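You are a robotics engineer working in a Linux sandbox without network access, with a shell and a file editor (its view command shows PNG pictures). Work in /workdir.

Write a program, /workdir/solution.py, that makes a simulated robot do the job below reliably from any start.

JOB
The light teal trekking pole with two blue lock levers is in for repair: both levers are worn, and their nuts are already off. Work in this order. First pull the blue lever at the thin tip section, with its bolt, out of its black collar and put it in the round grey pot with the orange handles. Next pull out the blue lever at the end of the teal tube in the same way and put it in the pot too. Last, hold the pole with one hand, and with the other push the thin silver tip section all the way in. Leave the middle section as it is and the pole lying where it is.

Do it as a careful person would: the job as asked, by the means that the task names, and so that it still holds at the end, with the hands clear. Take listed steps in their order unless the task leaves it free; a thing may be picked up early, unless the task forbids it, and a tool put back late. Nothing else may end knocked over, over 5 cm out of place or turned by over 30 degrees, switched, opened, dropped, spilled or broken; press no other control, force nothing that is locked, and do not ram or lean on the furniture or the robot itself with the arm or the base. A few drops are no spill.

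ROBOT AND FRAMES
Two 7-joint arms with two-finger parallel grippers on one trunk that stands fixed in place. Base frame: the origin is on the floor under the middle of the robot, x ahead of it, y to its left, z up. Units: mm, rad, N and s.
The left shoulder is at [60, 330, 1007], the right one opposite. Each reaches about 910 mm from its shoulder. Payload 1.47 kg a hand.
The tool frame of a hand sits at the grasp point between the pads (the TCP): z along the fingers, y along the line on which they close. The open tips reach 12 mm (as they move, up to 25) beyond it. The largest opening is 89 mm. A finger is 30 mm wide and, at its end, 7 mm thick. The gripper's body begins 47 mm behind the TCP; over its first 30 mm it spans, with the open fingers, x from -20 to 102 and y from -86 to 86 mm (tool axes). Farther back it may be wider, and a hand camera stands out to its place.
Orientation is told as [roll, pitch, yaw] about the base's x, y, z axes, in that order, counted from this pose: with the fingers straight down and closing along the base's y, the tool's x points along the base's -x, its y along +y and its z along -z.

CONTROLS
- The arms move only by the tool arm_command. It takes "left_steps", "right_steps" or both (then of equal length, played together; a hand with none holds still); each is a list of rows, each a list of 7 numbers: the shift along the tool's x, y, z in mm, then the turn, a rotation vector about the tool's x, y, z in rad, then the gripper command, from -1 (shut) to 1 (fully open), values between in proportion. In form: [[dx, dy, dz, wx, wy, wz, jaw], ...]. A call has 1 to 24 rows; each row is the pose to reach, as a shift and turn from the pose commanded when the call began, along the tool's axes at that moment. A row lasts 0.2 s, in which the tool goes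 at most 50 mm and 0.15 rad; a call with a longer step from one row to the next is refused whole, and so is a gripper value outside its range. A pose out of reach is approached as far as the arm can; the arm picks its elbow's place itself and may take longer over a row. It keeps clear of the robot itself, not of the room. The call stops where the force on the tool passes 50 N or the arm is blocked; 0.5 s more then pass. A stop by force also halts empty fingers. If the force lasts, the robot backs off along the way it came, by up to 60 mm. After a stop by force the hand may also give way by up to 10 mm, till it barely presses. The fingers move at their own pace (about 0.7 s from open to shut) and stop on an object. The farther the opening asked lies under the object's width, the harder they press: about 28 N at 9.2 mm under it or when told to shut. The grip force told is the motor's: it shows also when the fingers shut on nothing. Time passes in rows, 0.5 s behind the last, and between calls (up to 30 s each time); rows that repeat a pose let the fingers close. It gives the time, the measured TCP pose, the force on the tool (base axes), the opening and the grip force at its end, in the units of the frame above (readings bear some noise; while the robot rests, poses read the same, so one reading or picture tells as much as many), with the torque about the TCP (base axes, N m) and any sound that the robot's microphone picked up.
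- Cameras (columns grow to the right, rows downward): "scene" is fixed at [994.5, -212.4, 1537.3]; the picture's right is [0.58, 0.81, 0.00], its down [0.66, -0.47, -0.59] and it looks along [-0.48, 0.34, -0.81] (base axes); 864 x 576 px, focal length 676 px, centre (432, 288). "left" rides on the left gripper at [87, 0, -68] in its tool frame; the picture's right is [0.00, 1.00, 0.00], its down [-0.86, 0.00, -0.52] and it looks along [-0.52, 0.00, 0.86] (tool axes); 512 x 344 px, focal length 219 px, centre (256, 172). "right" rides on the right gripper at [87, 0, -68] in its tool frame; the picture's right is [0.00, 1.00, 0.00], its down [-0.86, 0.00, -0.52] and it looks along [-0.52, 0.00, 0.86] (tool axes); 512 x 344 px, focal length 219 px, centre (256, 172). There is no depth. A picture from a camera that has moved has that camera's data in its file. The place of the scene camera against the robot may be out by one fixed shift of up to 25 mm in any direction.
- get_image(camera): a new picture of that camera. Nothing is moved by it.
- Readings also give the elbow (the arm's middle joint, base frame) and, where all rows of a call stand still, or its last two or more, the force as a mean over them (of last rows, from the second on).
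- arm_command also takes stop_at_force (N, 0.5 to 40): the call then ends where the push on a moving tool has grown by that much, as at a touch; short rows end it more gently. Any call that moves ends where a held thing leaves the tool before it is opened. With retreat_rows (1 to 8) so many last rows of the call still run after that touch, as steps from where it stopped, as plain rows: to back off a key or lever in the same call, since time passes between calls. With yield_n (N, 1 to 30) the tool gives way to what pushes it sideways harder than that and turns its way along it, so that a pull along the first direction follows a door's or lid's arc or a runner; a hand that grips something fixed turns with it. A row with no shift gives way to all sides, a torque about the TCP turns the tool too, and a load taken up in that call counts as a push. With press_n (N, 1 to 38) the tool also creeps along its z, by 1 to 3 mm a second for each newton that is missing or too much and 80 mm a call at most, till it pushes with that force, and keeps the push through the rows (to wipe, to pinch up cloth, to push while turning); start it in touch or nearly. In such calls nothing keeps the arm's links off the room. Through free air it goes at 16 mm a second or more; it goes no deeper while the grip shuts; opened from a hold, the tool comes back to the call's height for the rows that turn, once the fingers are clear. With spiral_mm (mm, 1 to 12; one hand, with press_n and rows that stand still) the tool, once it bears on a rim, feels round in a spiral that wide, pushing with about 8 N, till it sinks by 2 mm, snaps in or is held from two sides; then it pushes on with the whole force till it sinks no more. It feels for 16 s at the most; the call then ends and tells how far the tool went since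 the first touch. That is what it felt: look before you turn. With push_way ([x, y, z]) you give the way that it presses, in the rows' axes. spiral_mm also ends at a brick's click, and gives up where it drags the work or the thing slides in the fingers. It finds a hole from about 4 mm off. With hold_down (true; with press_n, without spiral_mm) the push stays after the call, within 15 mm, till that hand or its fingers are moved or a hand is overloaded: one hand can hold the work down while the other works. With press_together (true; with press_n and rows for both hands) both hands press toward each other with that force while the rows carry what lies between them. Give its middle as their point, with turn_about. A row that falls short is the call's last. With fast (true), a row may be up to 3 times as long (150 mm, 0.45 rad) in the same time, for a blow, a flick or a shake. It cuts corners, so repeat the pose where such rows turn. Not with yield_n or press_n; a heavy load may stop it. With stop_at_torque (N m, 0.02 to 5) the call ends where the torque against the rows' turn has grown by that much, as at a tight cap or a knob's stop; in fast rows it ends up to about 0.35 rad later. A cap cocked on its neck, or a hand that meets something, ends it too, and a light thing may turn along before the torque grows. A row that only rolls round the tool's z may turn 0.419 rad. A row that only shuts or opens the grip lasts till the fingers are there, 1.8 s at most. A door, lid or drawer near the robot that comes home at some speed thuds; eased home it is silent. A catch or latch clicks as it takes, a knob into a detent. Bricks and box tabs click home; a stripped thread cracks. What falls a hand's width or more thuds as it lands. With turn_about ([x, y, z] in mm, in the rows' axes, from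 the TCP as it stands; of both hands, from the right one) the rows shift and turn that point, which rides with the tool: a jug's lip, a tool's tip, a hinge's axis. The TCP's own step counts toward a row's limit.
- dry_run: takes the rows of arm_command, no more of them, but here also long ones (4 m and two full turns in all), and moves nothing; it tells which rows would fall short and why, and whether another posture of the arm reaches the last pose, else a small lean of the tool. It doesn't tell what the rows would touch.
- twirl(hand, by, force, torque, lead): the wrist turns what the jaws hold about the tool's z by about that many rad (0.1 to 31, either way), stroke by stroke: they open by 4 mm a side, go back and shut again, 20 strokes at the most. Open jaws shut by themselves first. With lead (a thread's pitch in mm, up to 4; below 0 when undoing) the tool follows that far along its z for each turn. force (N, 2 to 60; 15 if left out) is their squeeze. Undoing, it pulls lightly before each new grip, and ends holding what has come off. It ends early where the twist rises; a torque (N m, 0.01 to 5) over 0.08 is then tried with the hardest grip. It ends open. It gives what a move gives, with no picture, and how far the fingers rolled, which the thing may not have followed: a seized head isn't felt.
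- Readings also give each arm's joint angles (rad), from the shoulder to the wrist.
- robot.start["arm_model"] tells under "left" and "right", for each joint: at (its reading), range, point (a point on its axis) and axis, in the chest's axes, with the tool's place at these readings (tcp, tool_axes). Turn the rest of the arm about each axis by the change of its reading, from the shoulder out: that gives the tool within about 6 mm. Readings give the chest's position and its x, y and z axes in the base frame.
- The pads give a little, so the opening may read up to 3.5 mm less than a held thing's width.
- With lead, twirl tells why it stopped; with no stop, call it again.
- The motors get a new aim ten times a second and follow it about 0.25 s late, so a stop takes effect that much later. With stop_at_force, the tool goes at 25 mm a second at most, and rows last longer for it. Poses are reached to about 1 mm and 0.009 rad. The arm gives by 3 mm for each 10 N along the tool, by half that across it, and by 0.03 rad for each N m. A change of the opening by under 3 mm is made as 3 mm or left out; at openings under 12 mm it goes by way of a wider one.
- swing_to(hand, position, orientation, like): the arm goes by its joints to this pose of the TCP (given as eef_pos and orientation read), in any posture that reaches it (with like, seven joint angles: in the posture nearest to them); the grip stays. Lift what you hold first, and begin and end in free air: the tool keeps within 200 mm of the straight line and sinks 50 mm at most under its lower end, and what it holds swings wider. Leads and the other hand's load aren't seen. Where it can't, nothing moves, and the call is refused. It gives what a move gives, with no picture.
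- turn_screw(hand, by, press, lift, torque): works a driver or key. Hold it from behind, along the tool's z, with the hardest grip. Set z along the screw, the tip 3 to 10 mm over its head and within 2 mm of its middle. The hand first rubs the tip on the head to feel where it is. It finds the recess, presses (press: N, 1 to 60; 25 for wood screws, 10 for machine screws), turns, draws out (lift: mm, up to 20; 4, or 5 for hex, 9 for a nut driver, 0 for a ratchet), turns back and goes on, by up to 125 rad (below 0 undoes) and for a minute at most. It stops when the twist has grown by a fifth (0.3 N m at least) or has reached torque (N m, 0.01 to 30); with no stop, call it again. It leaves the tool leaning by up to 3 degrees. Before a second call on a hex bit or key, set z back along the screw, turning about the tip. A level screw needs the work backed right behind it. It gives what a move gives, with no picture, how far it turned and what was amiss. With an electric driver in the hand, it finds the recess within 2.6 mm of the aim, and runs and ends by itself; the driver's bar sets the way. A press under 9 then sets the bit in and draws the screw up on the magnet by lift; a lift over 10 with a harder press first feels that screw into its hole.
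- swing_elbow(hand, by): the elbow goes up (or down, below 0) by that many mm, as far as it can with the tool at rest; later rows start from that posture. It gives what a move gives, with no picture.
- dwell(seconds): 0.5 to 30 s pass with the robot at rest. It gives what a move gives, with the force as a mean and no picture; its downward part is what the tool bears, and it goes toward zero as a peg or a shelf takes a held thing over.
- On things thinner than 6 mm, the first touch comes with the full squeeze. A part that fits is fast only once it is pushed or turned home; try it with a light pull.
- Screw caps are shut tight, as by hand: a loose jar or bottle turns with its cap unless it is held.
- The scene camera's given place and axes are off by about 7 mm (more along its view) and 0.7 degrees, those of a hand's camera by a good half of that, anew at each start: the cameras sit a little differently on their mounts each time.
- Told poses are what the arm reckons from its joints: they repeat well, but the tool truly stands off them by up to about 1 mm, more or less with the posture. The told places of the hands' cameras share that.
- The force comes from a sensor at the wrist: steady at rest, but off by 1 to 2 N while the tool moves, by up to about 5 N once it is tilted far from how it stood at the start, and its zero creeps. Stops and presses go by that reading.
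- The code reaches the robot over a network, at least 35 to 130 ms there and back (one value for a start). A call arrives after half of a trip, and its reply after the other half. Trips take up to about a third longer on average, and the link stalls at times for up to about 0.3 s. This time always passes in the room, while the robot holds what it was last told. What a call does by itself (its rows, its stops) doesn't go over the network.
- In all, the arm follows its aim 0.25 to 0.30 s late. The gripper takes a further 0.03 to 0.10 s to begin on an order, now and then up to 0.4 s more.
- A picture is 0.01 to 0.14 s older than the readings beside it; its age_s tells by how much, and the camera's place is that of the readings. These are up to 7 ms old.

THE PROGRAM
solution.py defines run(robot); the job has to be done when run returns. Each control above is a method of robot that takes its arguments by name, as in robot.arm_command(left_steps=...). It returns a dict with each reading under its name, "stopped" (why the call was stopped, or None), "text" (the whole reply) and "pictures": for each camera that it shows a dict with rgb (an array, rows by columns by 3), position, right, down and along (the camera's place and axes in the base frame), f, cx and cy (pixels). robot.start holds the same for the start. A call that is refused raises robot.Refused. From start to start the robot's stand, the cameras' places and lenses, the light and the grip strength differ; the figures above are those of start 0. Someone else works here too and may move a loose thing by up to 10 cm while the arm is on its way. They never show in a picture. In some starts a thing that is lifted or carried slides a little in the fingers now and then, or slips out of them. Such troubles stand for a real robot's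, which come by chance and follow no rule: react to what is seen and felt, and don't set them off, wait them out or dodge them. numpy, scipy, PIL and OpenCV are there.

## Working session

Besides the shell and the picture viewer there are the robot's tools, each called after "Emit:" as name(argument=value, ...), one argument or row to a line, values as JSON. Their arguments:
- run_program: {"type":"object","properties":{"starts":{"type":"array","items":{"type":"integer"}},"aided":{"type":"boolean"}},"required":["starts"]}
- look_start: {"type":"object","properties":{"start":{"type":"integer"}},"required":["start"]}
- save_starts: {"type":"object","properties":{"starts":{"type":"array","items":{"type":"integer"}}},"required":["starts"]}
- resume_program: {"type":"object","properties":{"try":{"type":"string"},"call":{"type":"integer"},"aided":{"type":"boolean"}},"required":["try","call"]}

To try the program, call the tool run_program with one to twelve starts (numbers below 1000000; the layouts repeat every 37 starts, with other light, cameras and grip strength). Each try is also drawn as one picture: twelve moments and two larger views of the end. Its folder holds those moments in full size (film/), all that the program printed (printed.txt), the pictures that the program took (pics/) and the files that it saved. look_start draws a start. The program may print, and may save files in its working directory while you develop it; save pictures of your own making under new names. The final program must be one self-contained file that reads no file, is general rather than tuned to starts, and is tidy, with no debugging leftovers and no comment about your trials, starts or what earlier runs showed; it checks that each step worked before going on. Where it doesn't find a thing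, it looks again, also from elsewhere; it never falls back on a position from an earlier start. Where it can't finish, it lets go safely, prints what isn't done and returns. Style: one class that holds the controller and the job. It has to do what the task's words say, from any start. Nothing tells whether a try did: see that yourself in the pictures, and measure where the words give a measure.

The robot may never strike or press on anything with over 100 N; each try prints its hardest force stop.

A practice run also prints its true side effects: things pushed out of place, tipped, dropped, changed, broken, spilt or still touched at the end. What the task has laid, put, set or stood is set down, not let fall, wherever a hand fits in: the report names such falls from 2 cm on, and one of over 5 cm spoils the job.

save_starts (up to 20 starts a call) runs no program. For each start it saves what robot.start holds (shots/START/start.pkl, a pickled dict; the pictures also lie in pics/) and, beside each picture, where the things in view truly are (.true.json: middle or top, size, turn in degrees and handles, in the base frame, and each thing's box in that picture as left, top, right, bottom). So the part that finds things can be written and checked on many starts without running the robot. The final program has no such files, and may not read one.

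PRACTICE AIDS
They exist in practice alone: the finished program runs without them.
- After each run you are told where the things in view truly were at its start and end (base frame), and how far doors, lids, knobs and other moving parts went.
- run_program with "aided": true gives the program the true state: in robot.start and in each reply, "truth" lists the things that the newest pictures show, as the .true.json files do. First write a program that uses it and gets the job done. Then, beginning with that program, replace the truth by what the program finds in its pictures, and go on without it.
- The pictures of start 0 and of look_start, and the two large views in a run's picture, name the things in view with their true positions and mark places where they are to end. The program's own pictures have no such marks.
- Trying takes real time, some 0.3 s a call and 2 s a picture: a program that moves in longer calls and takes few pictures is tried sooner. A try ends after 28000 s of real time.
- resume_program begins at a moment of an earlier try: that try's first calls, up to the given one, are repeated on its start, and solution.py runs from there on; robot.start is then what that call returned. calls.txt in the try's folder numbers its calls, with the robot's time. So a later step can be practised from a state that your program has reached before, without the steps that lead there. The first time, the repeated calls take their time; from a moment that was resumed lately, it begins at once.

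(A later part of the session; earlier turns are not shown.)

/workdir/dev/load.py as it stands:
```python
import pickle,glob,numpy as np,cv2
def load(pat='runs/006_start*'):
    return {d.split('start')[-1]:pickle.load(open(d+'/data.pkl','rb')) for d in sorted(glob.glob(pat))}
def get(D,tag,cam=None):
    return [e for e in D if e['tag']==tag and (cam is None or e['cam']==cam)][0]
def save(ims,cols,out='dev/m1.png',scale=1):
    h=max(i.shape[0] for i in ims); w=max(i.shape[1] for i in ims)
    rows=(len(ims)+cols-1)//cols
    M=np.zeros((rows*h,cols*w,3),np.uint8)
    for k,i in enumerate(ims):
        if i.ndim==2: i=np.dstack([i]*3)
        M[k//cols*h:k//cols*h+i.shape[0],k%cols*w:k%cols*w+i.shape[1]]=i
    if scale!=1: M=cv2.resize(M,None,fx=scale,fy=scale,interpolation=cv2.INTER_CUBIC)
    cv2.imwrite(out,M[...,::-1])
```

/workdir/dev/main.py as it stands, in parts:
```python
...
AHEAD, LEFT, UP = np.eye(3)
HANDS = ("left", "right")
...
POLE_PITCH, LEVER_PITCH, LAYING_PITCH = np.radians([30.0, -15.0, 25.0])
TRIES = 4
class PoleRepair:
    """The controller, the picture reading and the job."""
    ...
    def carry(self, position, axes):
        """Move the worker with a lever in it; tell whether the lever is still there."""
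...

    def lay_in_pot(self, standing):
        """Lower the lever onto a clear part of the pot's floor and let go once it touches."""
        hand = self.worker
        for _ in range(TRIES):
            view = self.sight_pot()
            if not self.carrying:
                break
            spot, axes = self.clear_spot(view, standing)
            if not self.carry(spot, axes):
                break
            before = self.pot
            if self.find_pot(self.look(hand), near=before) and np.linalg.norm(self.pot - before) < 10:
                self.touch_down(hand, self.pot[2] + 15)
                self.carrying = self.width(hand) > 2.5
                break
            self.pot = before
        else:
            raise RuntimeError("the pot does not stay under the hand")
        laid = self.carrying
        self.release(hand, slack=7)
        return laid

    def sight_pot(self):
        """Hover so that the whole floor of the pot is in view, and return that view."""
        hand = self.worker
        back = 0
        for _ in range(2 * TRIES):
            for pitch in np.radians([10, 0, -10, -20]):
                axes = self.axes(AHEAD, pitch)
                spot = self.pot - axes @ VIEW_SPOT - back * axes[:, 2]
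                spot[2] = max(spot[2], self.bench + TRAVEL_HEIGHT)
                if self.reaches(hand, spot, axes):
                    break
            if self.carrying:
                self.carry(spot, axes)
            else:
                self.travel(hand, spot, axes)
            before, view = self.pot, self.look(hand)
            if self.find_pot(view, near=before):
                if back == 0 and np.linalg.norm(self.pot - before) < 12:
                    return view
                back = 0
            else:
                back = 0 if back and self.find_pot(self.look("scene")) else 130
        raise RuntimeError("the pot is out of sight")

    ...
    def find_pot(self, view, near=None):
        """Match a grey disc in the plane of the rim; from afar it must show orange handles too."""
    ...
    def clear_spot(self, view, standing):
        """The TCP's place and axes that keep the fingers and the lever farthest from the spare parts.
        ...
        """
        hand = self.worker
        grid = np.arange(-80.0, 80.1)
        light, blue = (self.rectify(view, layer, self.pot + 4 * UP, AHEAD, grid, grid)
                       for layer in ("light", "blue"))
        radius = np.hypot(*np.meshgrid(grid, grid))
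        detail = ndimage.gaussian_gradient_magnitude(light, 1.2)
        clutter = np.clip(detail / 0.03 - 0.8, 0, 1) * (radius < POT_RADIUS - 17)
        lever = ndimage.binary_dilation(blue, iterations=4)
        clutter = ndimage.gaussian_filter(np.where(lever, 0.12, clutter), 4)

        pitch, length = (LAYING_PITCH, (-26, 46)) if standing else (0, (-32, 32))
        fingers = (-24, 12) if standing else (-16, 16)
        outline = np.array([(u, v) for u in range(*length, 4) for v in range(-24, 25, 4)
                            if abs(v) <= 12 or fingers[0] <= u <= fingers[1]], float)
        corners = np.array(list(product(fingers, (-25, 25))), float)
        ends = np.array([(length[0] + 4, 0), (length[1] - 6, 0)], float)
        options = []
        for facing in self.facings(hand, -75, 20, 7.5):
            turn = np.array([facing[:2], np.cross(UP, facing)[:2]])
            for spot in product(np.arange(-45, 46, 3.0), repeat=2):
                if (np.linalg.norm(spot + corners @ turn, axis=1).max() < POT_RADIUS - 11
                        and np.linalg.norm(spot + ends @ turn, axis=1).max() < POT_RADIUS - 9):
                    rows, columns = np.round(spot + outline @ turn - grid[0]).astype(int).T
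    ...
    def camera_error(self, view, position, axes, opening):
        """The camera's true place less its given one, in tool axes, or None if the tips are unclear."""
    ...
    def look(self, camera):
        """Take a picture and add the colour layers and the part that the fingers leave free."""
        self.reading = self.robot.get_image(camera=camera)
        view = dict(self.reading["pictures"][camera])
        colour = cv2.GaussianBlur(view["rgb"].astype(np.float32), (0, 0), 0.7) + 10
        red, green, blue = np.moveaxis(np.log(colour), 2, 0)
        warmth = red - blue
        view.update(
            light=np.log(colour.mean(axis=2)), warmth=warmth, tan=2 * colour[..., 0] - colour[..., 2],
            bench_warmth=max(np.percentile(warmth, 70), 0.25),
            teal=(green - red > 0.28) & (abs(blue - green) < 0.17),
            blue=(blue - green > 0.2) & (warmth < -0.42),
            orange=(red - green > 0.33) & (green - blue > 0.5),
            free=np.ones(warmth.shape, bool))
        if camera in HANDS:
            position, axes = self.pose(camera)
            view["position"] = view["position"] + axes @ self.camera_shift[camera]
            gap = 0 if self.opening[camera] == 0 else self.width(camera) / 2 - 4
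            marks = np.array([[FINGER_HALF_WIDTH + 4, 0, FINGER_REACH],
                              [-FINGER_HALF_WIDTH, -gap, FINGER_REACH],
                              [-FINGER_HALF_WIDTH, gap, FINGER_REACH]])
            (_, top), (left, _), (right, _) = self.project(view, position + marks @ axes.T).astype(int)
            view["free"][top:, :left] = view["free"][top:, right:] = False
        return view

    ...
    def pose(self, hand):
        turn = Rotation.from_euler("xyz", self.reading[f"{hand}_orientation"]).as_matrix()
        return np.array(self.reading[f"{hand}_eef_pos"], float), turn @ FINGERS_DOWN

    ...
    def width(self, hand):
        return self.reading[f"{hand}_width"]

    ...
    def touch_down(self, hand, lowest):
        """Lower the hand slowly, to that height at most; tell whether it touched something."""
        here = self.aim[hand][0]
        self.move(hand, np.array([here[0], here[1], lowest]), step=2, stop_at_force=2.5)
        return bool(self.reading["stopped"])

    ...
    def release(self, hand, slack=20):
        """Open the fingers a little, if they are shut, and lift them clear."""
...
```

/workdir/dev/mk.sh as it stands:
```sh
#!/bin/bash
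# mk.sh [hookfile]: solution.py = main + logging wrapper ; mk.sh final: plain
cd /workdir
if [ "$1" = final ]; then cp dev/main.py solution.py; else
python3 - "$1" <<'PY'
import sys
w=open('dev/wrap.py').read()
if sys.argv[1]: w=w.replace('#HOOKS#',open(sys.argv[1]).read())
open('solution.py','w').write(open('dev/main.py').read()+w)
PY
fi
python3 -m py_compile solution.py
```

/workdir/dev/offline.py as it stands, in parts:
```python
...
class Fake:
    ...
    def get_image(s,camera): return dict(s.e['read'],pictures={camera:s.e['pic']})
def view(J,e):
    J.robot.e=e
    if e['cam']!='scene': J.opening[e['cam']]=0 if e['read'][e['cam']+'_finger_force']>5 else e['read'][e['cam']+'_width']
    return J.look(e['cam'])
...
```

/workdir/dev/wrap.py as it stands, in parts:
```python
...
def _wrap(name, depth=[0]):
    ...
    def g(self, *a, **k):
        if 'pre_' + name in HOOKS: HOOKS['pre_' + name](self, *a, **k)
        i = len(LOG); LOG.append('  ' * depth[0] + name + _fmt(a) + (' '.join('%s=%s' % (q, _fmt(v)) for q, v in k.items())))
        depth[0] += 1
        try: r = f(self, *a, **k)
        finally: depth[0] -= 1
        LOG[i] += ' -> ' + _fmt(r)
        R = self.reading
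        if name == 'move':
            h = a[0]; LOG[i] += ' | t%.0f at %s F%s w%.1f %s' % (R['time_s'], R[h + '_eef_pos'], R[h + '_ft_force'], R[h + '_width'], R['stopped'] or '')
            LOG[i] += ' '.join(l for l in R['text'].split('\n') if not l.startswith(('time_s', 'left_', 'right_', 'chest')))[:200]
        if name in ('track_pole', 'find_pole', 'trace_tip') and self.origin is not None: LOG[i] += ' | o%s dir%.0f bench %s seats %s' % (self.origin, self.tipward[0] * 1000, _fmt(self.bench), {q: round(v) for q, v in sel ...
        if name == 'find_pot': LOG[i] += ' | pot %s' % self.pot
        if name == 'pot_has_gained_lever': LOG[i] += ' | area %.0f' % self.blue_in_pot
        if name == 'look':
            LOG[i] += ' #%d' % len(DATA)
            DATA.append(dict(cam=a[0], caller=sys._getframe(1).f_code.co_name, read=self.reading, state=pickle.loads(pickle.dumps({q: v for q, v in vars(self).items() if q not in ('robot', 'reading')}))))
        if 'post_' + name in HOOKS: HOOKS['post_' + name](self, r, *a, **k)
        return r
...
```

Emit:
run_program(
  starts=[40],
)

```text
start 40: the program crashed; ended at 4 s after 3 calls; force stops 0; side effects: none; picture: runs/007_start40/film.png
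truly, at the start (base frame, mm): pole twelve middle section middle [620.0, 65.0, 722.0], slid to 80.0 (shut 0.0, open 340.0); camping pot middle [475.0, -19.0, 730.0], turned -90.0 degrees; number twelve trekking pole middle [617.0, 247.0, 729.0], turned -90.0 degrees; pole twelve lower section middle [620.0, -110.0, 721.0], slid to 150.0 (shut 0.0, open 330.0); pole twelve worn lower lever handle middle [599.0, -114.0, 741.0], turned to 110.0 degrees (shut 0.0, open 110.0); outer pot handle middle [428.0, 47.0, 732.0], turned to 0.0 degrees (shut 0.0, open 115.0); wrist strap middle [737.0, -205.0, 715.0]; inner pot handle middle [418.0, 29.0, 732.0], turned to 0.0 degrees (shut 0.0, open 115.0); wrist strap middle [774.0, -295.0, 716.0]; bare lock bolt middle [497.0, -12.0, 732.0], turned -90.0 degrees; cam pad middle [472.0, 22.0, 714.0], turned -48.0 degrees; wrist strap middle [811.0, -334.0, 726.0]; spare thumb nut middle [448.0, -1.0, 714.0], turned -68.0 degrees; lock collar middle [509.0, -6.0, 725.0], turned -90.0 degrees; pole twelve upper thumb nut middle [435.0, -15.0, 714.0], turned -90.0 degrees; wrist strap middle [834.0, -249.0, 731.0]
truly, at the end (base frame, mm): pole twelve middle section middle [620.0, 65.0, 722.0], slid to 80.0 (shut 0.0, open 340.0); camping pot middle [475.0, -19.0, 730.0], turned -90.0 degrees; number twelve trekking pole middle [617.0, 247.0, 729.0], turned -90.0 degrees; pole twelve lower section middle [620.0, -110.0, 721.0], slid to 150.0 (shut 0.0, open 330.0); pole twelve worn lower lever handle middle [599.0, -114.0, 741.0], turned to 110.0 degrees (shut 0.0, open 110.0); outer pot handle middle [428.0, 47.0, 732.0], turned to 0.0 degrees (shut 0.0, open 115.0); white spare lever handle middle [461.0, -58.0, 722.0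], turned to 110.0 degrees (shut 0.0, open 110.0); white spare lever middle [465.0, -45.0, 722.0], turned -79.0 degrees; bare lock bolt middle [497.0, -12.0, 732.0], turned -90.0 degrees; inner pot handle middle [418.0, 29.0, 732.0], turned to 0.0 degrees (shut 0.0, open 115.0); pole twelve lower thumb nut middle [445.0, -40.0, 714.0], turned -90.0 degrees; lock collar middle [509.0, -6.0, 725.0], turned -90.0 degrees; cam pad middle [472.0, 22.0, 714.0], turned -48.0 degrees; pole twelve worn upper lever handle middle [599.0, 7.0, 742.0], turned to 110.0 degrees (shut 0.0, open 110.0); pole twelve upper thumb nut middle [435.0, -15.0, 714.0], turned -90.0 degrees; spare thumb nut middle [448.0, -1.0, 714.0], turned -68.0 degrees
truly, parts that move: pole twelve middle section slides from 0 (shut) to 340 (open) mm: 80 at the start, 80 to 80 on the way, 80 at the end; pole twelve lower section slides from 0 (shut) to 330 (open) mm: 150 at the start, 150 to 150 on the way, 150 at the end; pole twelve worn lower lever handle turns from 0 (shut) to 110 (open) degrees: 110 at the start, 110 to 110 on the way, 110 at the end; outer pot handle turns from 0 (shut) to 115 (open) degrees: 0 at the start, 0 to 0 on the way, 0 at the end; inner pot handle turns from 0 (shut) to 115 (open) degrees: 0 at the start, 0 to 0 on the way, 0 at the end; pole twelve worn upper lever handle turns from 0 (shut) to 110 (open) degrees: 110 at the start, 110 to 110 on the way, 110 at the end; white spare lever handle turns from 0 (shut) to 110 (open) degrees: 110 at the start, 110 to 110 on the way, 110 at the end
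Traceback (most recent call last):
  File "solution.py", line 823, in run
    try: PoleRepair(robot).run()
         ~~~~~~~~~~~~~~~~~~~~~^^
  File "solution.py", line 74, in run
    step()
    ~~~~^^
  File "solution.py", line 802, in g
    try: r = f(self, *a, **k)
             ~^^^^^^^^^^^^^^^
  File "solution.py", line 89, in survey
    views = [self.look(camera) for camera in (*HANDS, "scene")]
             ~~~~~~~~~^^^^^^^^
  File "solution.py", line 802, in g
    try: r = f(self, *a, **k)
             ~^^^^^^^^^^^^^^^
  File "solution.py", line 612, in look
    position, axes = self.pose(camera)
                     ~~~~~~~~~^^^^^^^^
  File "solution.py", line 675, in pose
    turn = Rotation.from_euler("xyz", self.reading[f"{hand}_orientation"]).as_matrix()
                                      ~~~~~~~~~~~~^^^^^^^^^^^^^^^^^^^^^^^
KeyError: 'left_orientation'
```

```bash
cd /workdir && python3 - <<'EOF'
import pickle
D=pickle.load(open('runs/006_start1/data.pkl','rb'))
print(D[3]['read'].keys()); print(D[3]['pic'].keys()); print(D[3]['read']['text'])
EOF
cat runs/007_start40/log.txt; cat runs/007_start40/calls.txt; ls runs/007_start40 runs/007_start40/pics; cat runs/007_start40/pics/*.json | head -40
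```

```text
dict_keys(['stopped', 'text', 'time_s', 'left_eef_pos', 'left_orientation', 'left_ft_force', 'left_mean force', 'left_torque', 'left_width', 'left_finger_force', 'left_joint angles', 'left_elbow', 'right_eef_pos', 'right_orientation', 'right_ft_force', 'right_mean force', 'right_torque', 'right_width', 'right_finger_force', 'right_joint angles', 'right_elbow', "left joints allow a turn about the tool's z of", 'chest position', 'chest axes'])
dict_keys(['position', 'right', 'down', 'along', 'f', 'cx', 'cy', 'age_s', 'rgb'])
time_s: 6.7
left_eef_pos: [669.5, 133.0, 849.9]
left_orientation: [0.003, 0.524, 1.574]
left_ft_force: [-0.3, 0.3, -0.4]
left_mean force: [0.01, 0.03, -0.72]
left_torque: [-0.07, -0.03, 0.03]
left_width: 88.8
left_finger_force: 0.0
left_joint angles: [2.616, -0.899, -2.21, 1.573, -0.216, 0.852, -1.288]
left_elbow: [295.8, 417.8, 1165.1]
right_eef_pos: [490.0, -169.8, 1000.4]
right_orientation: [-0.002, -0.208, -0.003]
right_ft_force: [0.1, 0.1, 0.2]
right_mean force: [-0.08, -0.04, 0.05]
right_torque: [-0.01, 0.02, 0.01]
right_width: 88.8
right_finger_force: 0.1
right_joint angles: [1.241, -0.281, -0.782, 2.199, -0.351, 0.983, -2.506]
right_elbow: [80.0, -384.8, 1298.9]
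left joints allow a turn about the tool's z of: [2.094, -4.712]
chest position: [0.1, -0.2, 1006.9]
chest axes: [[1.0, 0.0, 0.0], [0.0, 1.0, 0.0], [0.0, 0.0, 1.0]]
survey()
  move(left,[ 490  170 1000],R[  0. -12.   0.],89.0) -> True | t2 at [489.9, 170.0, 999.7] F[0.1, -0.2, 0.0] w88.8 left joints allow a turn about the tool's z of: [0.349, -5.76]
  move(right,[ 490 -170 1000],R[  0. -12.   0.],89.0) -> True | t4 at [489.2, -170.2, 1000.3] F[-0.2, -0.1, -0.2] w88.8 right joints allow a turn about the tool's z of: [5.585, -1.047]
  look(left)
1 1.6 s arm_command
2 3.6 s arm_command
3 3.7 s get_image
runs/007_start40:
calls.txt
data.pkl
film
film.png
log.txt
pics
printed.txt
solution.py

runs/007_start40/pics:
000_left.json
000_left.png
000_right.json
000_right.png
000_scene.json
000_scene.png
003_left.json
003_left.png
{"position": [345.9, 165.6, 1122.2], "right": [-0.0035, 1.0, -0.0012], "down": [0.8561, 0.0036, 0.5168], "along": [0.5168, 0.0008, -0.8561], "f": 218.7, "cx": 256.0, "cy": 172.0, "age_s": 0.054}{"position": [489.8, -291.8, 1079.6], "right": [0.0012, 1.0, 0.0004], "down": [0.8551, -0.0013, 0.5184], "along": [0.5184, -0.0002, -0.8551], "f": 218.7, "cx": 256.0, "cy": 172.0, "age_s": 0.054}{"position": [1196.1, 364.3, 1306.0], "right": [-0.3566, 0.9342, 0.0], "down": [0.5032, 0.1921, -0.8425], "along": [-0.7871, -0.3005, -0.5386], "f": 772.8, "cx": 432.0, "cy": 288.0, "age_s": 0.034}{"position": [390.5, 170.3, 1048.9], "right": [0.0037, 1.0, 0.0018], "down": [0.7292, -0.004, 0.6843], "along": [0.6843, -0.0012, -0.7292], "f": 218.7, "cx": 256.0, "cy": 172.0, "age_s": 0.032}
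```

```bash
cd /workdir && python3 - <<'EOF'
s=open('dev/main.py').read()
a='''        self.reading = self.robot.get_image(camera=camera)
        view = dict(self.reading["pictures"][camera])
'''
assert a in s
s=s.replace(a,'''        view = dict(self.robot.get_image(camera=camera)["pictures"][camera])
''')
open('dev/main.py','w').write(s)
w=open('dev/wrap.py').read()
w=w.replace("read=self.reading, state","read=self.reading, pic={q: r[q] for q in ('rgb','position','right','down','along','f','cx','cy')}, state")
open('dev/wrap.py','w').write(w)
o=open('dev/offline.py').read()
o=o.replace("    J.robot.e=e\n","    J.robot.e=e; J.reading=e['read']\n")
open('dev/offline.py','w').write(o)
EOF
dev/mk.sh
```

```text
(no output)
```

Emit:
run_program(
  starts=[41],
)

```text
start 41: the program ran to its end; ended at 109 s after 65 calls; force stops 0; side effects: none; picture: runs/008_start41/film.png
truly, at the start (base frame, mm): pole twelve middle section middle [670.0, 65.0, 722.0], slid to 80.0 (shut 0.0, open 340.0); camping pot middle [525.0, -19.0, 730.0], turned -90.0 degrees; number twelve trekking pole middle [667.0, 247.0, 729.0], turned -90.0 degrees; pole twelve lower section middle [670.0, -110.0, 721.0], slid to 150.0 (shut 0.0, open 330.0); white spare lever handle middle [511.0, -58.0, 722.0], turned to 110.0 degrees (shut 0.0, open 110.0); white spare lever middle [515.0, -45.0, 722.0], turned -79.0 degrees; outer pot handle middle [478.0, 47.0, 732.0], turned to 0.0 degrees (shut 0.0, open 115.0); pole twelve lower thumb nut middle [495.0, -40.0, 714.0], turned -90.0 degrees; bare lock bolt middle [547.0, -12.0, 732.0], turned -90.0 degrees; pole twelve upper thumb nut middle [485.0, -15.0, 714.0], turned -90.0 degrees; inner pot handle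 middle [468.0, 29.0, 732.0], turned to 0.0 degrees (shut 0.0, open 115.0); spare thumb nut middle [498.0, -1.0, 714.0], turned -68.0 degrees; lock collar middle [559.0, -6.0, 725.0], turned -90.0 degrees; pole twelve worn lower lever handle middle [649.0, -114.0, 741.0], turned to 110.0 degrees (shut 0.0, open 110.0); cam pad middle [522.0, 22.0, 714.0], turned -48.0 degrees; pole twelve worn upper lever handle middle [649.0, 7.0, 742.0], turned to 110.0 degrees (shut 0.0, open 110.0)
truly, at the end (base frame, mm): pole twelve middle section middle [668.0, 64.0, 722.0], slid to 80.4 (shut 0.0, open 340.0); worn lower lock lever middle [550.0, -56.0, 718.0], turned -70.0 degrees; camping pot middle [525.0, -19.0, 730.0], turned -90.0 degrees; number twelve trekking pole middle [669.0, 247.0, 729.0], turned -91.0 degrees; worn upper lock lever middle [613.0, -280.0, 713.0], turned 124.0 degrees; pole twelve lower section middle [665.0, -111.0, 721.0], slid to 150.0 (shut 0.0, open 330.0); pole twelve worn upper lever handle middle [624.0, -273.0, 713.0], turned to 109.9 degrees (shut 0.0, open 110.0); pole twelve worn lower lever handle middle [563.0, -52.0, 717.0], turned to 110.0 degrees (shut 0.0, open 110.0); white spare lever handle middle [511.0, -58.0, 722.0], turned to 110.0 degrees (shut 0.0, open 110.0); wrist strap middle [787.0, -205.0, 715.0]; wrist strap middle [793.0, 21.0, 715.0]; white spare lever middle [515.0, -45.0, 722.0], turned -79.0 degrees; lock collar middle [559.0, -6.0, 725.0], turned -90.0 degrees; cam pad middle [522.0, 22.0, 714.0], turned -48.0 degrees; bare lock bolt middle [546.0, -12.0, 732.0], turned -90.0 degrees; pole twelve lower thumb nut middle [495.0, -40.0, 714.0], turned -90.0 degrees
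truly, parts that move: pole twelve middle section slides from 0 (shut) to 340 (open) mm: 80 at the start, 80 to 80.4 on the way, 80.4 at the end; pole twelve lower section slides from 0 (shut) to 330 (open) mm: 150 at the start, 150 to 150 on the way, 150 at the end; white spare lever handle turns from 0 (shut) to 110 (open) degrees: 110 at the start, 110 to 110 on the way, 110 at the end; outer pot handle turns from 0 (shut) to 115 (open) degrees: 0 at the start, 0 to 0 on the way, 0 at the end; inner pot handle turns from 0 (shut) to 115 (open) degrees: 0 at the start, 0 to 0 on the way, 0 at the end; pole twelve worn lower lever handle turns from 0 (shut) to 110 (open) degrees: 110 at the start, 109.9 to 110 on the way, 110 at the end; pole twelve worn upper lever handle turns from 0 (shut) to 110 (open) degrees: 110 at the start, 109.9 to 110 on the way, 109.9 at the end; spares drawer slides from 0 (shut) to 300 (open) mm: 0 at the start, 0 to 0 on the way, 0 at the end
Stopped: the pot does not stay under the hand. Not done: the teal tube's lever into the pot; pushing the tip section in
```

```bash
cd /workdir && sed -i "s/'time_s', 'left_', 'right_', 'chest'/'time_s', 'left', 'right', 'chest'/" dev/wrap.py; sed 's/\(left\|right\) joints allow.*//' runs/008_start41/log.txt | cut -c1-210
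```

```text
survey() -> None
  move(left,[ 490  170 1000],R[  0. -12.   0.],89.0) -> True | t2 at [489.6, 169.8, 1000.4] F[0.1, 0.0, 0.6] w88.8 
  move(right,[ 490 -170 1000],R[  0. -12.   0.],89.0) -> True | t3 at [489.8, -170.1, 1000.0] F[0.2, -0.2, -0.1] w88.8 
  look(left) -> view #0
  look(right) -> view #1
  look(scene) -> view #2
  find_pole((view,view,view)) -> True | o[667.2  30.3 725.3] dir-22 bench 712.0 seats {'upper': 26, 'lower': 147}
    standing_levers(view) -> ()
    standing_levers(view) -> ()
    standing_levers(view) -> ()
    standing_levers(view) -> ([645.4   5.2 753. ],[ 643.6 -115.9  753. ])
  find_pot(view) -> True | pot [520.2 -26.7 716. ]
  move(right,[ 530.8 -256.8  844. ],R[ 0.  0. -1.],89.0) -> True | t6 at [531.1, -257.1, 844.1] F[-0.1, -0.1, 0.1] w88.8 
  look(right) -> view #3
  camera_error(view,[ 531.1 -257.1  844.1],R[ 0.  0. -1.],88.8) -> [-2.9  2.   0. ]
  move(left,[540.9 203.1 844. ],R[ 0.  0. -1.],89.0) -> True | t8 at [541.1, 203.2, 844.1] F[-0.2, -0.1, -0.2] w88.8 
  look(left) -> view #4
  camera_error(view,[541.1 203.2 844.1],R[ 0. -0. -1.],88.8) -> None
  move(left,[507.5 273.9 844. ],R[ 0.  0. -1.],89.0) -> True | t10 at [507.4, 274.2, 843.5] F[0.1, 0.2, 0.2] w88.8 
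  look(left) -> view #5
  camera_error(view,[507.4 274.2 843.5],R[ 0. -0. -1.],88.8) -> [-3.2 -1.4 13.2]
remove_lever(lower) -> None
  hold_pole(-140.0,18.0) -> None
    move(left,[670.2 170.3 824. ],R[ 0. 30. 89.],48) -> True | t14 at [670.4, 170.9, 824.1] F[0.1, -0.4, 0.3] w48.0 
    look(left) -> view #6
    track_pole(view) -> True | o[670.6  34.4 726. ] dir-7 bench 712.0 seats {'upper': 26, 'lower': 147}
    grip_at(left,[671.6 174.4 712. ],R[ 0. 30. 89.],48) -> 18.0
      move(left,[671.6 174.4 824. ],R[ 0. 30. 89.],48) -> True | t15 at [671.9, 174.8, 824.3] F[0.0, -0.4, 0.3] w48.0 
      move(left,[671.6 174.4 754.7])step=5 stop_at_force=4 -> True | t19 at [671.8, 174.9, 755.0] F[0.2, -0.3, 0.4] w48.0 
      move(left,[671.6 174.4 715.7])step=2 stop_at_force=2.5 -> False | t22 at [672.0, 174.2, 736.2] F[0.5, -0.3, 0.8] w48.0 stopped in row 12 (left hand): the force on the tool changed by as much as was asked;
      move(left,[671.6 174.4 739.2]) -> True | t24 at [671.7, 175.1, 739.3] F[0.2, -0.2, 0.3] w48.0 
      move(left)opening=0 contact=True -> True | t26 at [671.4, 175.2, 739.3] F[1.2, 0.2, 0.6] w18.0 
  sight_lever(lower) -> True
    move(right,[ 644.6 -112.1  820.5],R[  0. -15.  -0.],45) -> True | t28 at [644.7, -112.2, 820.3] F[-0.1, -0.1, -0.1] w44.8 
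    look(right) -> view #7
    track_pole(view) -> True | o[668.2  31.2 722.5] dir-15 bench 708.5 seats {'upper': 26, 'lower': 147}
    standing_levers(view) -> ([644.7   5.5 749.5],[ 643.9 -114.7  749.5])
  pull_lever(lower) -> None
    move(right,[ 637.6 -114.7  801.1]) -> True | t29 at [637.7, -115.8, 801.1] F[0.0, -0.1, 0.0] w44.8 
    move(right,[ 637.6 -114.7  761.1])step=4 stop_at_force=4 -> True | t32 at [637.5, -115.0, 761.1] F[0.1, 0.1, 0.2] w44.8 
    move(right)opening=0 contact=True -> True | t34 at [637.4, -114.6, 761.3] F[-0.3, 1.0, 0.1] w18.8 
    move(right,[ 637.6 -114.7  791.1])step=3 stop_at_force=35 -> True | t37 at [638.0, -115.4, 791.1] F[-0.3, -0.2, -0.1] w18.8 
    move(right,[ 637.6 -114.7  820.5],R[ -0. -15.  -0.])step=20 -> True | t39 at [637.7, -115.5, 820.3] F[-0.2, -0.1, -0.2] w18.8 
  lay_in_pot(True) -> True
    sight_pot() -> view
      move(right,[575.4 -26.7 833.2],R[ 0. 10.  0.])step=20 -> True | t41 at [575.8, -27.3, 833.7] F[0.1, 0.0, -0.2] w18.8 
      look(right) -> view #8
      find_pot(view)near=[520.2 -26.7 716. ] -> True | pot [524.7 -20.7 712.5]
    clear_spot(view,True) -> ([545.7 -50.7 820.5],R[ 0. 25.  7.])
    move(right,[545.7 -50.7 820.5],R[ 0. 25.  7.])step=20 -> True | t43 at [546.3, -50.8, 820.7] F[0.1, -0.3, -0.1] w18.8 
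    look(right) -> view #9
    find_pot(view)near=[524.7 -20.7 712.5] -> True | pot [523.2 -22.2 712.5]
    move(right,[545.7 -50.7 727.5])step=2 stop_at_force=2.5 -> False | t52 at [546.2, -50.8, 757.6] F[0.1, 0.0, 0.5] w18.8 stopped in row 13 (right hand): the force on the tool changed by as much as was asked; 
    release(right)slack=7 -> None
      move(right)opening=25.8 -> True | t54 at [546.2, -50.8, 757.6] F[0.1, 0.1, 0.0] w26.0 
      move(right,[546.2 -50.8 820.5])step=15 -> True | t56 at [546.7, -51.0, 820.5] F[0.1, -0.2, -0.1] w26.0 
  pot_has_gained_lever() -> True | area 522
    sight_pot() -> view
      move(right,[578.4 -22.2 829.7],R[ 0. 10.  0.],None) -> True | t58 at [577.8, -22.1, 830.0] F[0.2, -0.5, -0.2] w26.0 
      look(right) -> view #10
      find_pot(view)near=[523.2 -22.2 712.5] -> True | pot [524.7 -20.7 712.5]
remove_lever(upper)
  sight_lever(upper) -> True
    move(right,[642.8   6.  820.5],R[  0. -15.  -1.],45) -> True | t60 at [642.7, 6.3, 820.1] F[0.2, 0.1, 0.0] w44.8 
    look(right) -> view #11
    track_pole(view) -> True | o[667.4  31.1 722.5] dir-18 bench 708.5 seats {'upper': 26, 'lower': 146}
    standing_levers(view) -> ([644.3   5.6 749.5])
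  pull_lever(upper) -> None
    move(right,[638.    5.7 801.1]) -> True | t61 at [637.7, 5.6, 800.7] F[0.1, 0.0, -0.2] w44.8 
    move(right,[638.    5.7 761.1])step=4 stop_at_force=4 -> True | t64 at [637.9, 6.0, 761.0] F[0.2, 0.0, 0.0] w44.8 
    move(right)opening=0 contact=True -> True | t66 at [637.9, 6.6, 761.1] F[-0.4, 1.5, 0.2] w19.2 
    move(right,[638.    5.7 791.1])step=3 stop_at_force=35 -> True | t69 at [637.7, 6.2, 790.9] F[0.1, 0.1, -0.2] w19.2 
    move(right,[638.    5.7 820.5],R[ -0. -15.  -1.])step=20 -> True | t71 at [637.8, 6.1, 820.4] F[0.0, -0.1, -0.1] w18.8 
  lay_in_pot(True)
    sight_pot() -> view
      move(right,[579.9 -20.7 829.7],R[ 0. 10.  0.])step=20 -> True | t73 at [579.5, -20.5, 829.3] F[0.4, 0.0, -0.1] w18.8 
      look(right) -> view #12
      find_pot(view)near=[524.7 -20.7 712.5] -> True | pot [524.7 -20.7 712.5]
    clear_spot(view,True) -> ([494.7  -2.7 820.5],R[ -0.  25. -30.])
    move(right,[494.7  -2.7 820.5],R[ -0.  25. -30.])step=20 -> True | t75 at [494.9, -2.5, 820.3] F[0.2, 0.0, -0.2] w18.8 
    look(right) -> view #13
    find_pot(view)near=[524.7 -20.7 712.5] -> False | pot [524.7 -20.7 712.5]
    sight_pot() -> view
      move(right,[579.9 -20.7 829.7],R[ 0. 10.  0.])step=20 -> True | t78 at [579.8, -20.4, 829.5] F[0.1, -0.1, -0.1] w18.8 
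      look(right) -> view #14
      find_pot(view)near=[524.7 -20.7 712.5] -> True | pot [524.7 -20.7 712.5]
    clear_spot(view,True) -> ([494.7  -2.7 820.5],R[ -0.  25. -30.])
    move(right,[494.7  -2.7 820.5],R[ -0.  25. -30.])step=20 -> True | t80 at [494.2, -2.6, 820.6] F[0.1, -0.1, -0.2] w18.8 
    look(right) -> view #15
    find_pot(view)near=[524.7 -20.7 712.5] -> False | pot [524.7 -20.7 712.5]
    sight_pot() -> view
      move(right,[579.9 -20.7 829.7],R[ 0. 10.  0.])step=20 -> True | t82 at [580.1, -20.4, 829.6] F[0.1, 0.0, -0.1] w18.8 
      look(right) -> view #16
      find_pot(view)near=[524.7 -20.7 712.5] -> True | pot [524.7 -20.7 712.5]
    clear_spot(view,True) -> ([494.7  -2.7 820.5],R[ -0.  25. -30.])
    move(right,[494.7  -2.7 820.5],R[ -0.  25. -30.])step=20 -> True | t85 at [495.2, -2.7, 820.2] F[0.1, 0.1, -0.1] w18.8 
    look(right) -> view #17
    find_pot(view)near=[524.7 -20.7 712.5] -> False | pot [524.7 -20.7 712.5]
    sight_pot() -> view
      move(right,[579.9 -20.7 829.7],R[ 0. 10.  0.])step=20 -> True | t87 at [579.9, -20.4, 829.0] F[0.2, -0.1, -0.1] w18.8 
      look(right) -> view #18
      find_pot(view)near=[524.7 -20.7 712.5] -> True | pot [524.7 -20.7 712.5]
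    clear_spot(view,True) -> ([494.7  -2.7 820.5],R[ -0.  25. -30.])
    move(right,[494.7  -2.7 820.5],R[ -0.  25. -30.])step=20 -> True | t90 at [494.7, -2.6, 820.6] F[0.1, 0.0, -0.4] w18.8 
    look(right) -> view #19
    find_pot(view)near=[524.7 -20.7 712.5] -> False | pot [524.7 -20.7 712.5]
withdraw() -> None
  move(right,[ 592.5 -233.8  820.5],R[ 0.  0. -1.],None) -> True | t92 at [592.2, -233.8, 821.4] F[0.2, 0.1, -0.3] w18.8 
  move(right,[ 592.5 -233.8  723.5])step=2 stop_at_force=2.5 -> False | t101 at [592.9, -233.7, 758.1] F[0.2, -0.2, 0.3] w18.8 stopped in row 13 (right hand): the force on the tool changed by as much as was ask
  release(right) -> None
    move(right)opening=38.8 -> True | t102 at [592.9, -233.7, 758.1] F[0.2, -0.2, 0.0] w38.5 
    move(right,[ 592.9 -233.7  820.5])step=15 -> True | t105 at [592.5, -233.6, 820.6] F[0.1, -0.1, 0.0] w38.5 
  release(left) -> None
    move(left)opening=38.0 -> True | t106 at [671.0, 174.9, 739.0] F[0.1, -0.3, 0.0] w37.5 
    move(left,[671.6 174.4 820.5])step=15 -> True | t109 at [671.0, 175.0, 820.2] F[0.3, -0.2, 0.2] w37.5 
```

View /workdir/runs/008_start41/film.png

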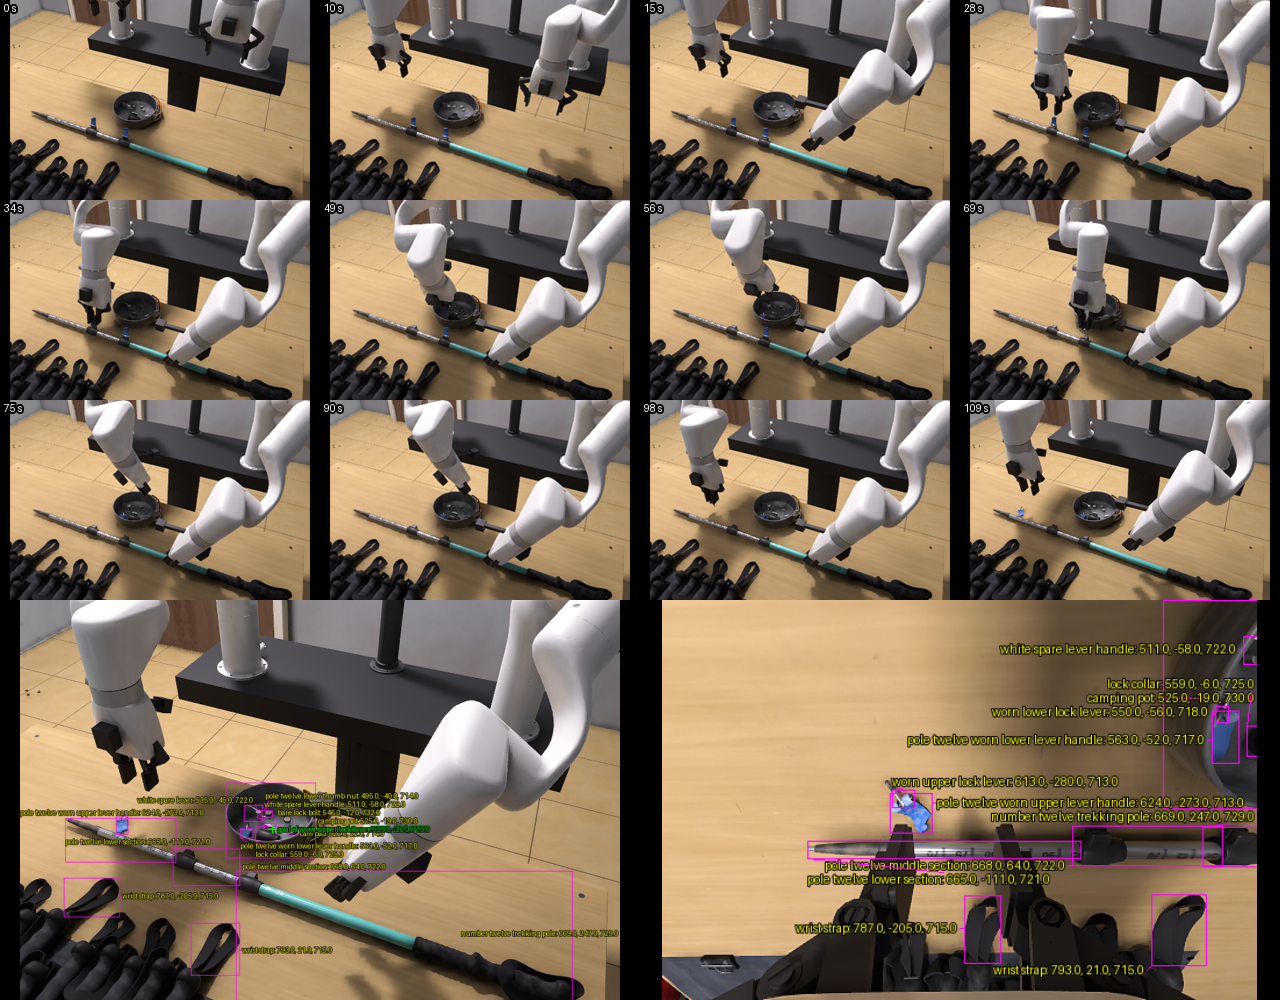

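```bash
cd /workdir && cat > dev/rl.py <<'EOF'
"""replay helper: J,v = at(rundir, index)"""
import sys; sys.path.insert(0,'dev')
from load import save
import pickle, glob, numpy as np, cv2, main, inspect, textwrap
from main import *
np.set_printoptions(precision=1,suppress=True,linewidth=200)
ST=pickle.load(open('shots/0/start.pkl','rb'))
class Fake:
    Refused=KeyError
    def __init__(s): s.start=ST
    def get_image(s,camera): return dict(pictures={camera:s.pic})
_c={}
def data(run):
    if run not in _c: _c[run]=pickle.load(open(run+'/data.pkl','rb'))
    return _c[run]
def at(run,i):
    e=data(run)[i]; J=PoleRepair(Fake()); vars(J).update(pickle.loads(pickle.dumps(e['state']))); J.reading=e['read']
    p=dict(e['pic'])
    if e['cam'] in HANDS: p['position']=p['position']-J.pose(e['cam'])[1]@J.camera_shift[e['cam']]
    J.robot.pic=p
    return J,J.look(e['cam'])
def spy(name):
    """make method store its locals in self.L at return"""
    f=getattr(PoleRepair,name)
    def g(self,*a,**k):
        def tr(frame,ev,arg):
            if frame.f_code is f.__code__ and ev=='return': self.L=dict(frame.f_locals)
        sys.setprofile(tr)
        try: return f(self,*a,**k)
        finally: sys.setprofile(None)
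    setattr(PoleRepair,name,g)
EOF
cat > dev/t_spot.py <<'EOF'
from rl import *
spy('clear_spot')
ims=[]
run=sys.argv[1]
for i in map(int,sys.argv[2:]):
    J,v=at(run,i); J.find_pot(v,near=J.pot); pos,ax=J.clear_spot(v,True); L=J.L
    k=3
    im=cv2.resize(np.dstack([np.clip(np.exp(L['light'])*1.5,0,255).astype(np.uint8)]*3),None,fx=k,fy=k)
    cl=cv2.resize(np.dstack([np.clip(L['clutter']*400,0,255).astype(np.uint8)]*3),None,fx=k,fy=k)
    f=L['facing']; turn=np.array([f[:2],np.cross(UP,f)[:2]])
    for p in L['spot']+L['outline']@turn:
        for m in(im,cl): cv2.circle(m,(int((p[1]+80)*k),int((p[0]+80)*k)),1,(255,0,0),-1)
    ims+=[v['rgb'],im,cl,at(run,i+1)[1]['rgb']]
save(ims,4,scale=0.8)
EOF
cd /workdir && PYTHONPATH=dev python3 dev/t_spot.py runs/008_start41 8 12
```

```text
Traceback (most recent call last):
  File "/workdir/dev/t_spot.py", line 1, in <module>
    from rl import *
  File "/workdir/dev/rl.py", line 3, in <module>
    from load import save
  File "/workdir/dev/load.py", line 1, in <module>
    import pickle,glob,numpy as np,cv2
ModuleNotFoundError: No module named 'cv2'
```

View /workdir/dev/m1.png

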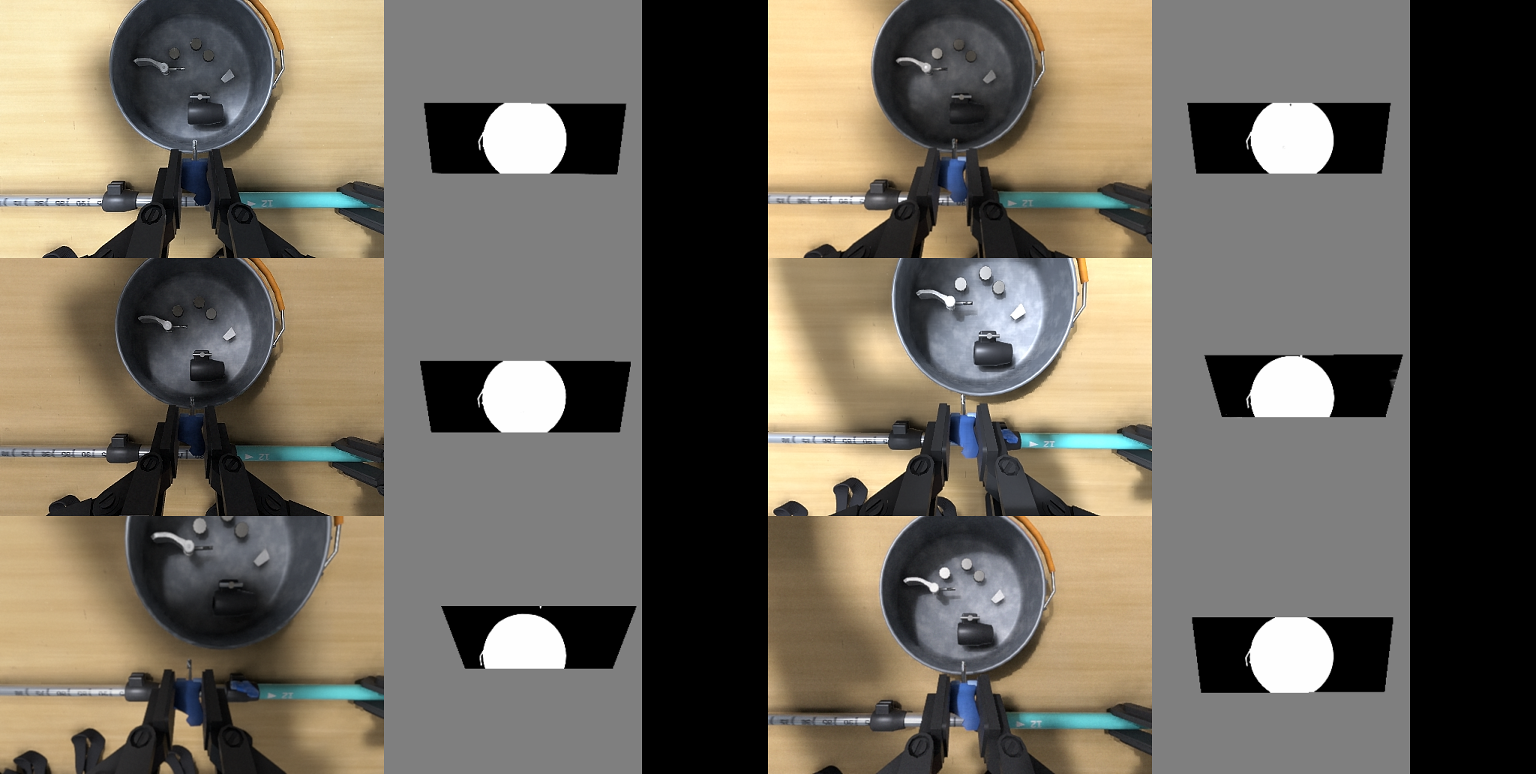

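```bash
cd /workdir && python3 dev/t_spot.py runs/008_start41 8 12
```

```text
(no output)
```

View /workdir/dev/m1.png

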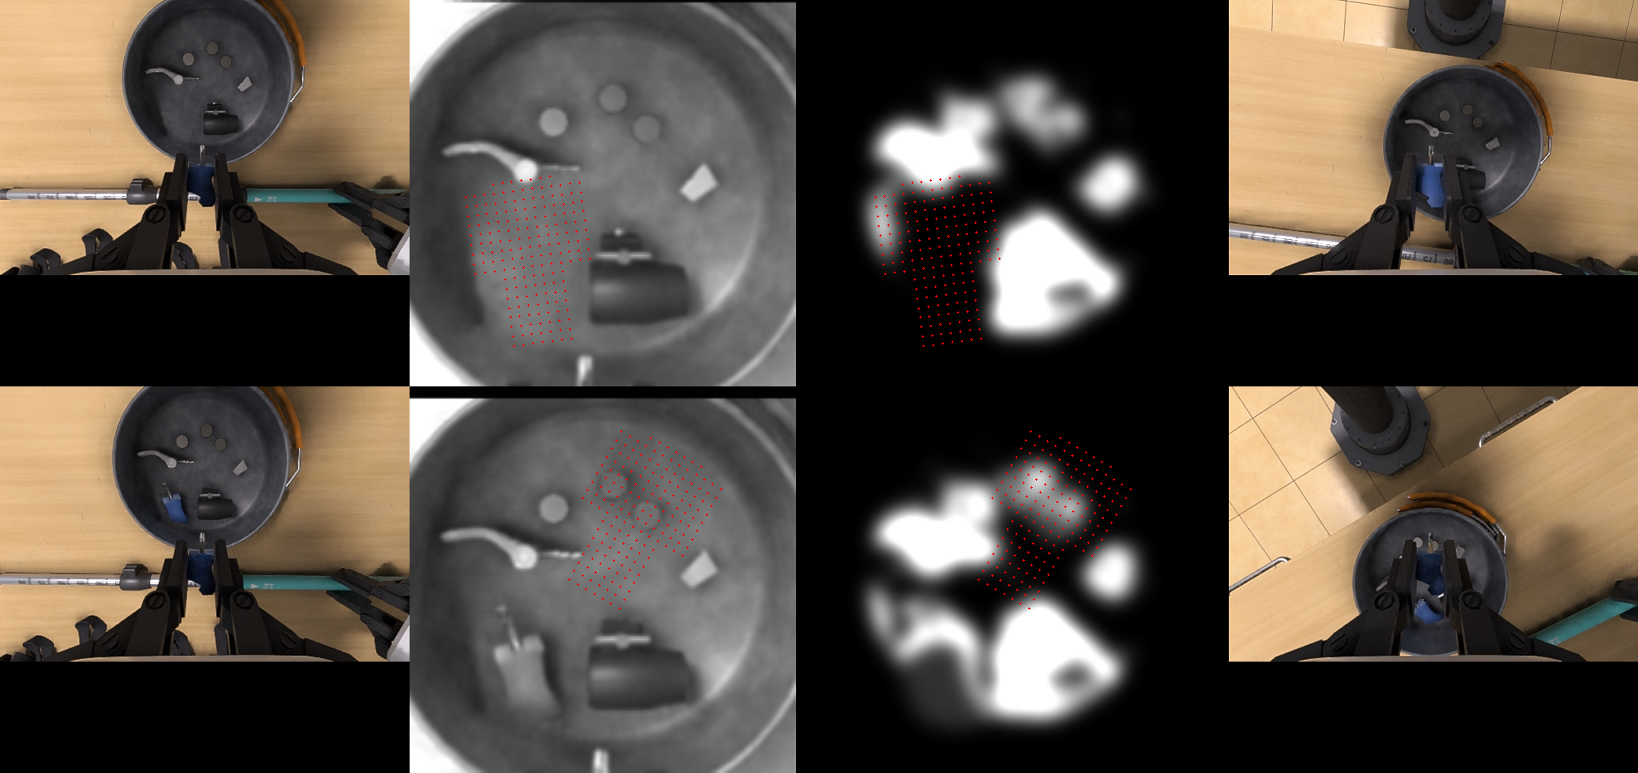

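```bash
cd /workdir && python3 - <<'EOF'
s=open('dev/main.py').read()
def rep(a,b):
    global s
    assert s.count(a)==1,(s.count(a),a)
    s=s.replace(a,b)
i=s.index('    def lay_in_pot'); j=s.index('    def sight_pot')
s=s[:i]+'''    def lay_in_pot(self, standing):
        """Lower the lever onto a clear part of the pot's floor and let go once it touches."""
        hand = self.worker
        doubted = None
        for _ in range(TRIES):
            view = self.sight_pot()
            if not (self.carrying and self.carry(*self.clear_spot(view, standing))):
                break
            seen = self.pot
            stays = ((doubted is not None and np.linalg.norm(seen - doubted) < 6)
                     or (self.find_pot(self.look(hand), near=seen) and np.linalg.norm(self.pot - seen) < 10))
            self.pot = doubted = seen
            if stays:
                self.touch_down(hand, self.pot[2] + 15)
                self.carrying = self.width(hand) > 2.5
                break
        else:
            raise RuntimeError("the pot does not stay under the hand")
        laid = self.carrying
        self.release(hand, slack=7)
        return laid

'''+s[j:]
rep('''        lever = ndimage.binary_dilation(blue, iterations=4)
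        clutter = ndimage.gaussian_filter(np.where(lever, 0.12, clutter), 4)

        pitch, length = (LAYING_PITCH, (-26, 46)) if standing else (0, (-32, 32))
        fingers = (-24, 12) if standing else (-16, 16)
        outline = np.array([(u, v) for u in range(*length, 4) for v in range(-24, 25, 4)
                            if abs(v) <= 12 or fingers[0] <= u <= fingers[1]], float)
''','''        other_lever = ndimage.binary_dilation(blue, iterations=6)
        clutter = ndimage.gaussian_filter(np.where(other_lever, -0.25, clutter), 4)

        pitch, length = (LAYING_PITCH, (-26, 40)) if standing else (0, (-30, 30))
        fingers = (-24, 12) if standing else (-16, 16)
        outline = np.array([(u, v) for u in range(*length, 4) for v in range(-24, 25, 4)
                            if abs(v) <= 12 or (fingers[0] <= u <= fingers[1] and v % 8 == 0)], float)
''')
open('dev/main.py','w').write(s)
EOF
cat > dev/t2.py <<'EOF'
from rl import *
spy('camera_error')
ims=[]
for i in (3,4,5):
    J,v=at('runs/008_start41',i); h=data('runs/008_start41')[i]['cam']
    print(J.camera_error(v,*J.pose(h),J.width(h)),{k:J.L.get(k) for k in('dark','bright','fronts','insides')},len(J.L['rows']),J.L['rows'][:1],np.ptp(J.L['edge']))
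    ims+=[v['rgb'],np.clip(J.L['tan']*0.7,0,255).astype(np.uint8)]
save(ims,2,'dev/m2.png',0.8)
EOF
python3 dev/t2.py; python3 dev/t_spot.py runs/008_start41 8 12
```

```text
[-2.9  2.   0. ] {'dark': np.float64(42.057875595092774), 'bright': np.float64(161.68511657714845), 'fronts': [np.float64(17.79999999999974), np.float64(17.999999999999744)], 'insides': [np.float64(-46.39999999999969), np.float64(42.40000000000156)]} 170 [90] 0.0
None {'dark': np.float64(28.480392684936522), 'bright': np.float64(238.70325622558596), 'fronts': [], 'insides': []} 106 [154] 23.400000000000333
[-3.2 -1.4 13.2] {'dark': np.float64(47.474342880249026), 'bright': np.float64(175.295166015625), 'fronts': [np.float64(5.199999999999562), np.float64(4.599999999999554)], 'insides': [np.float64(-51.59999999999977), np.float64(54.60000000000175)]} 103 [157] 0.0
```

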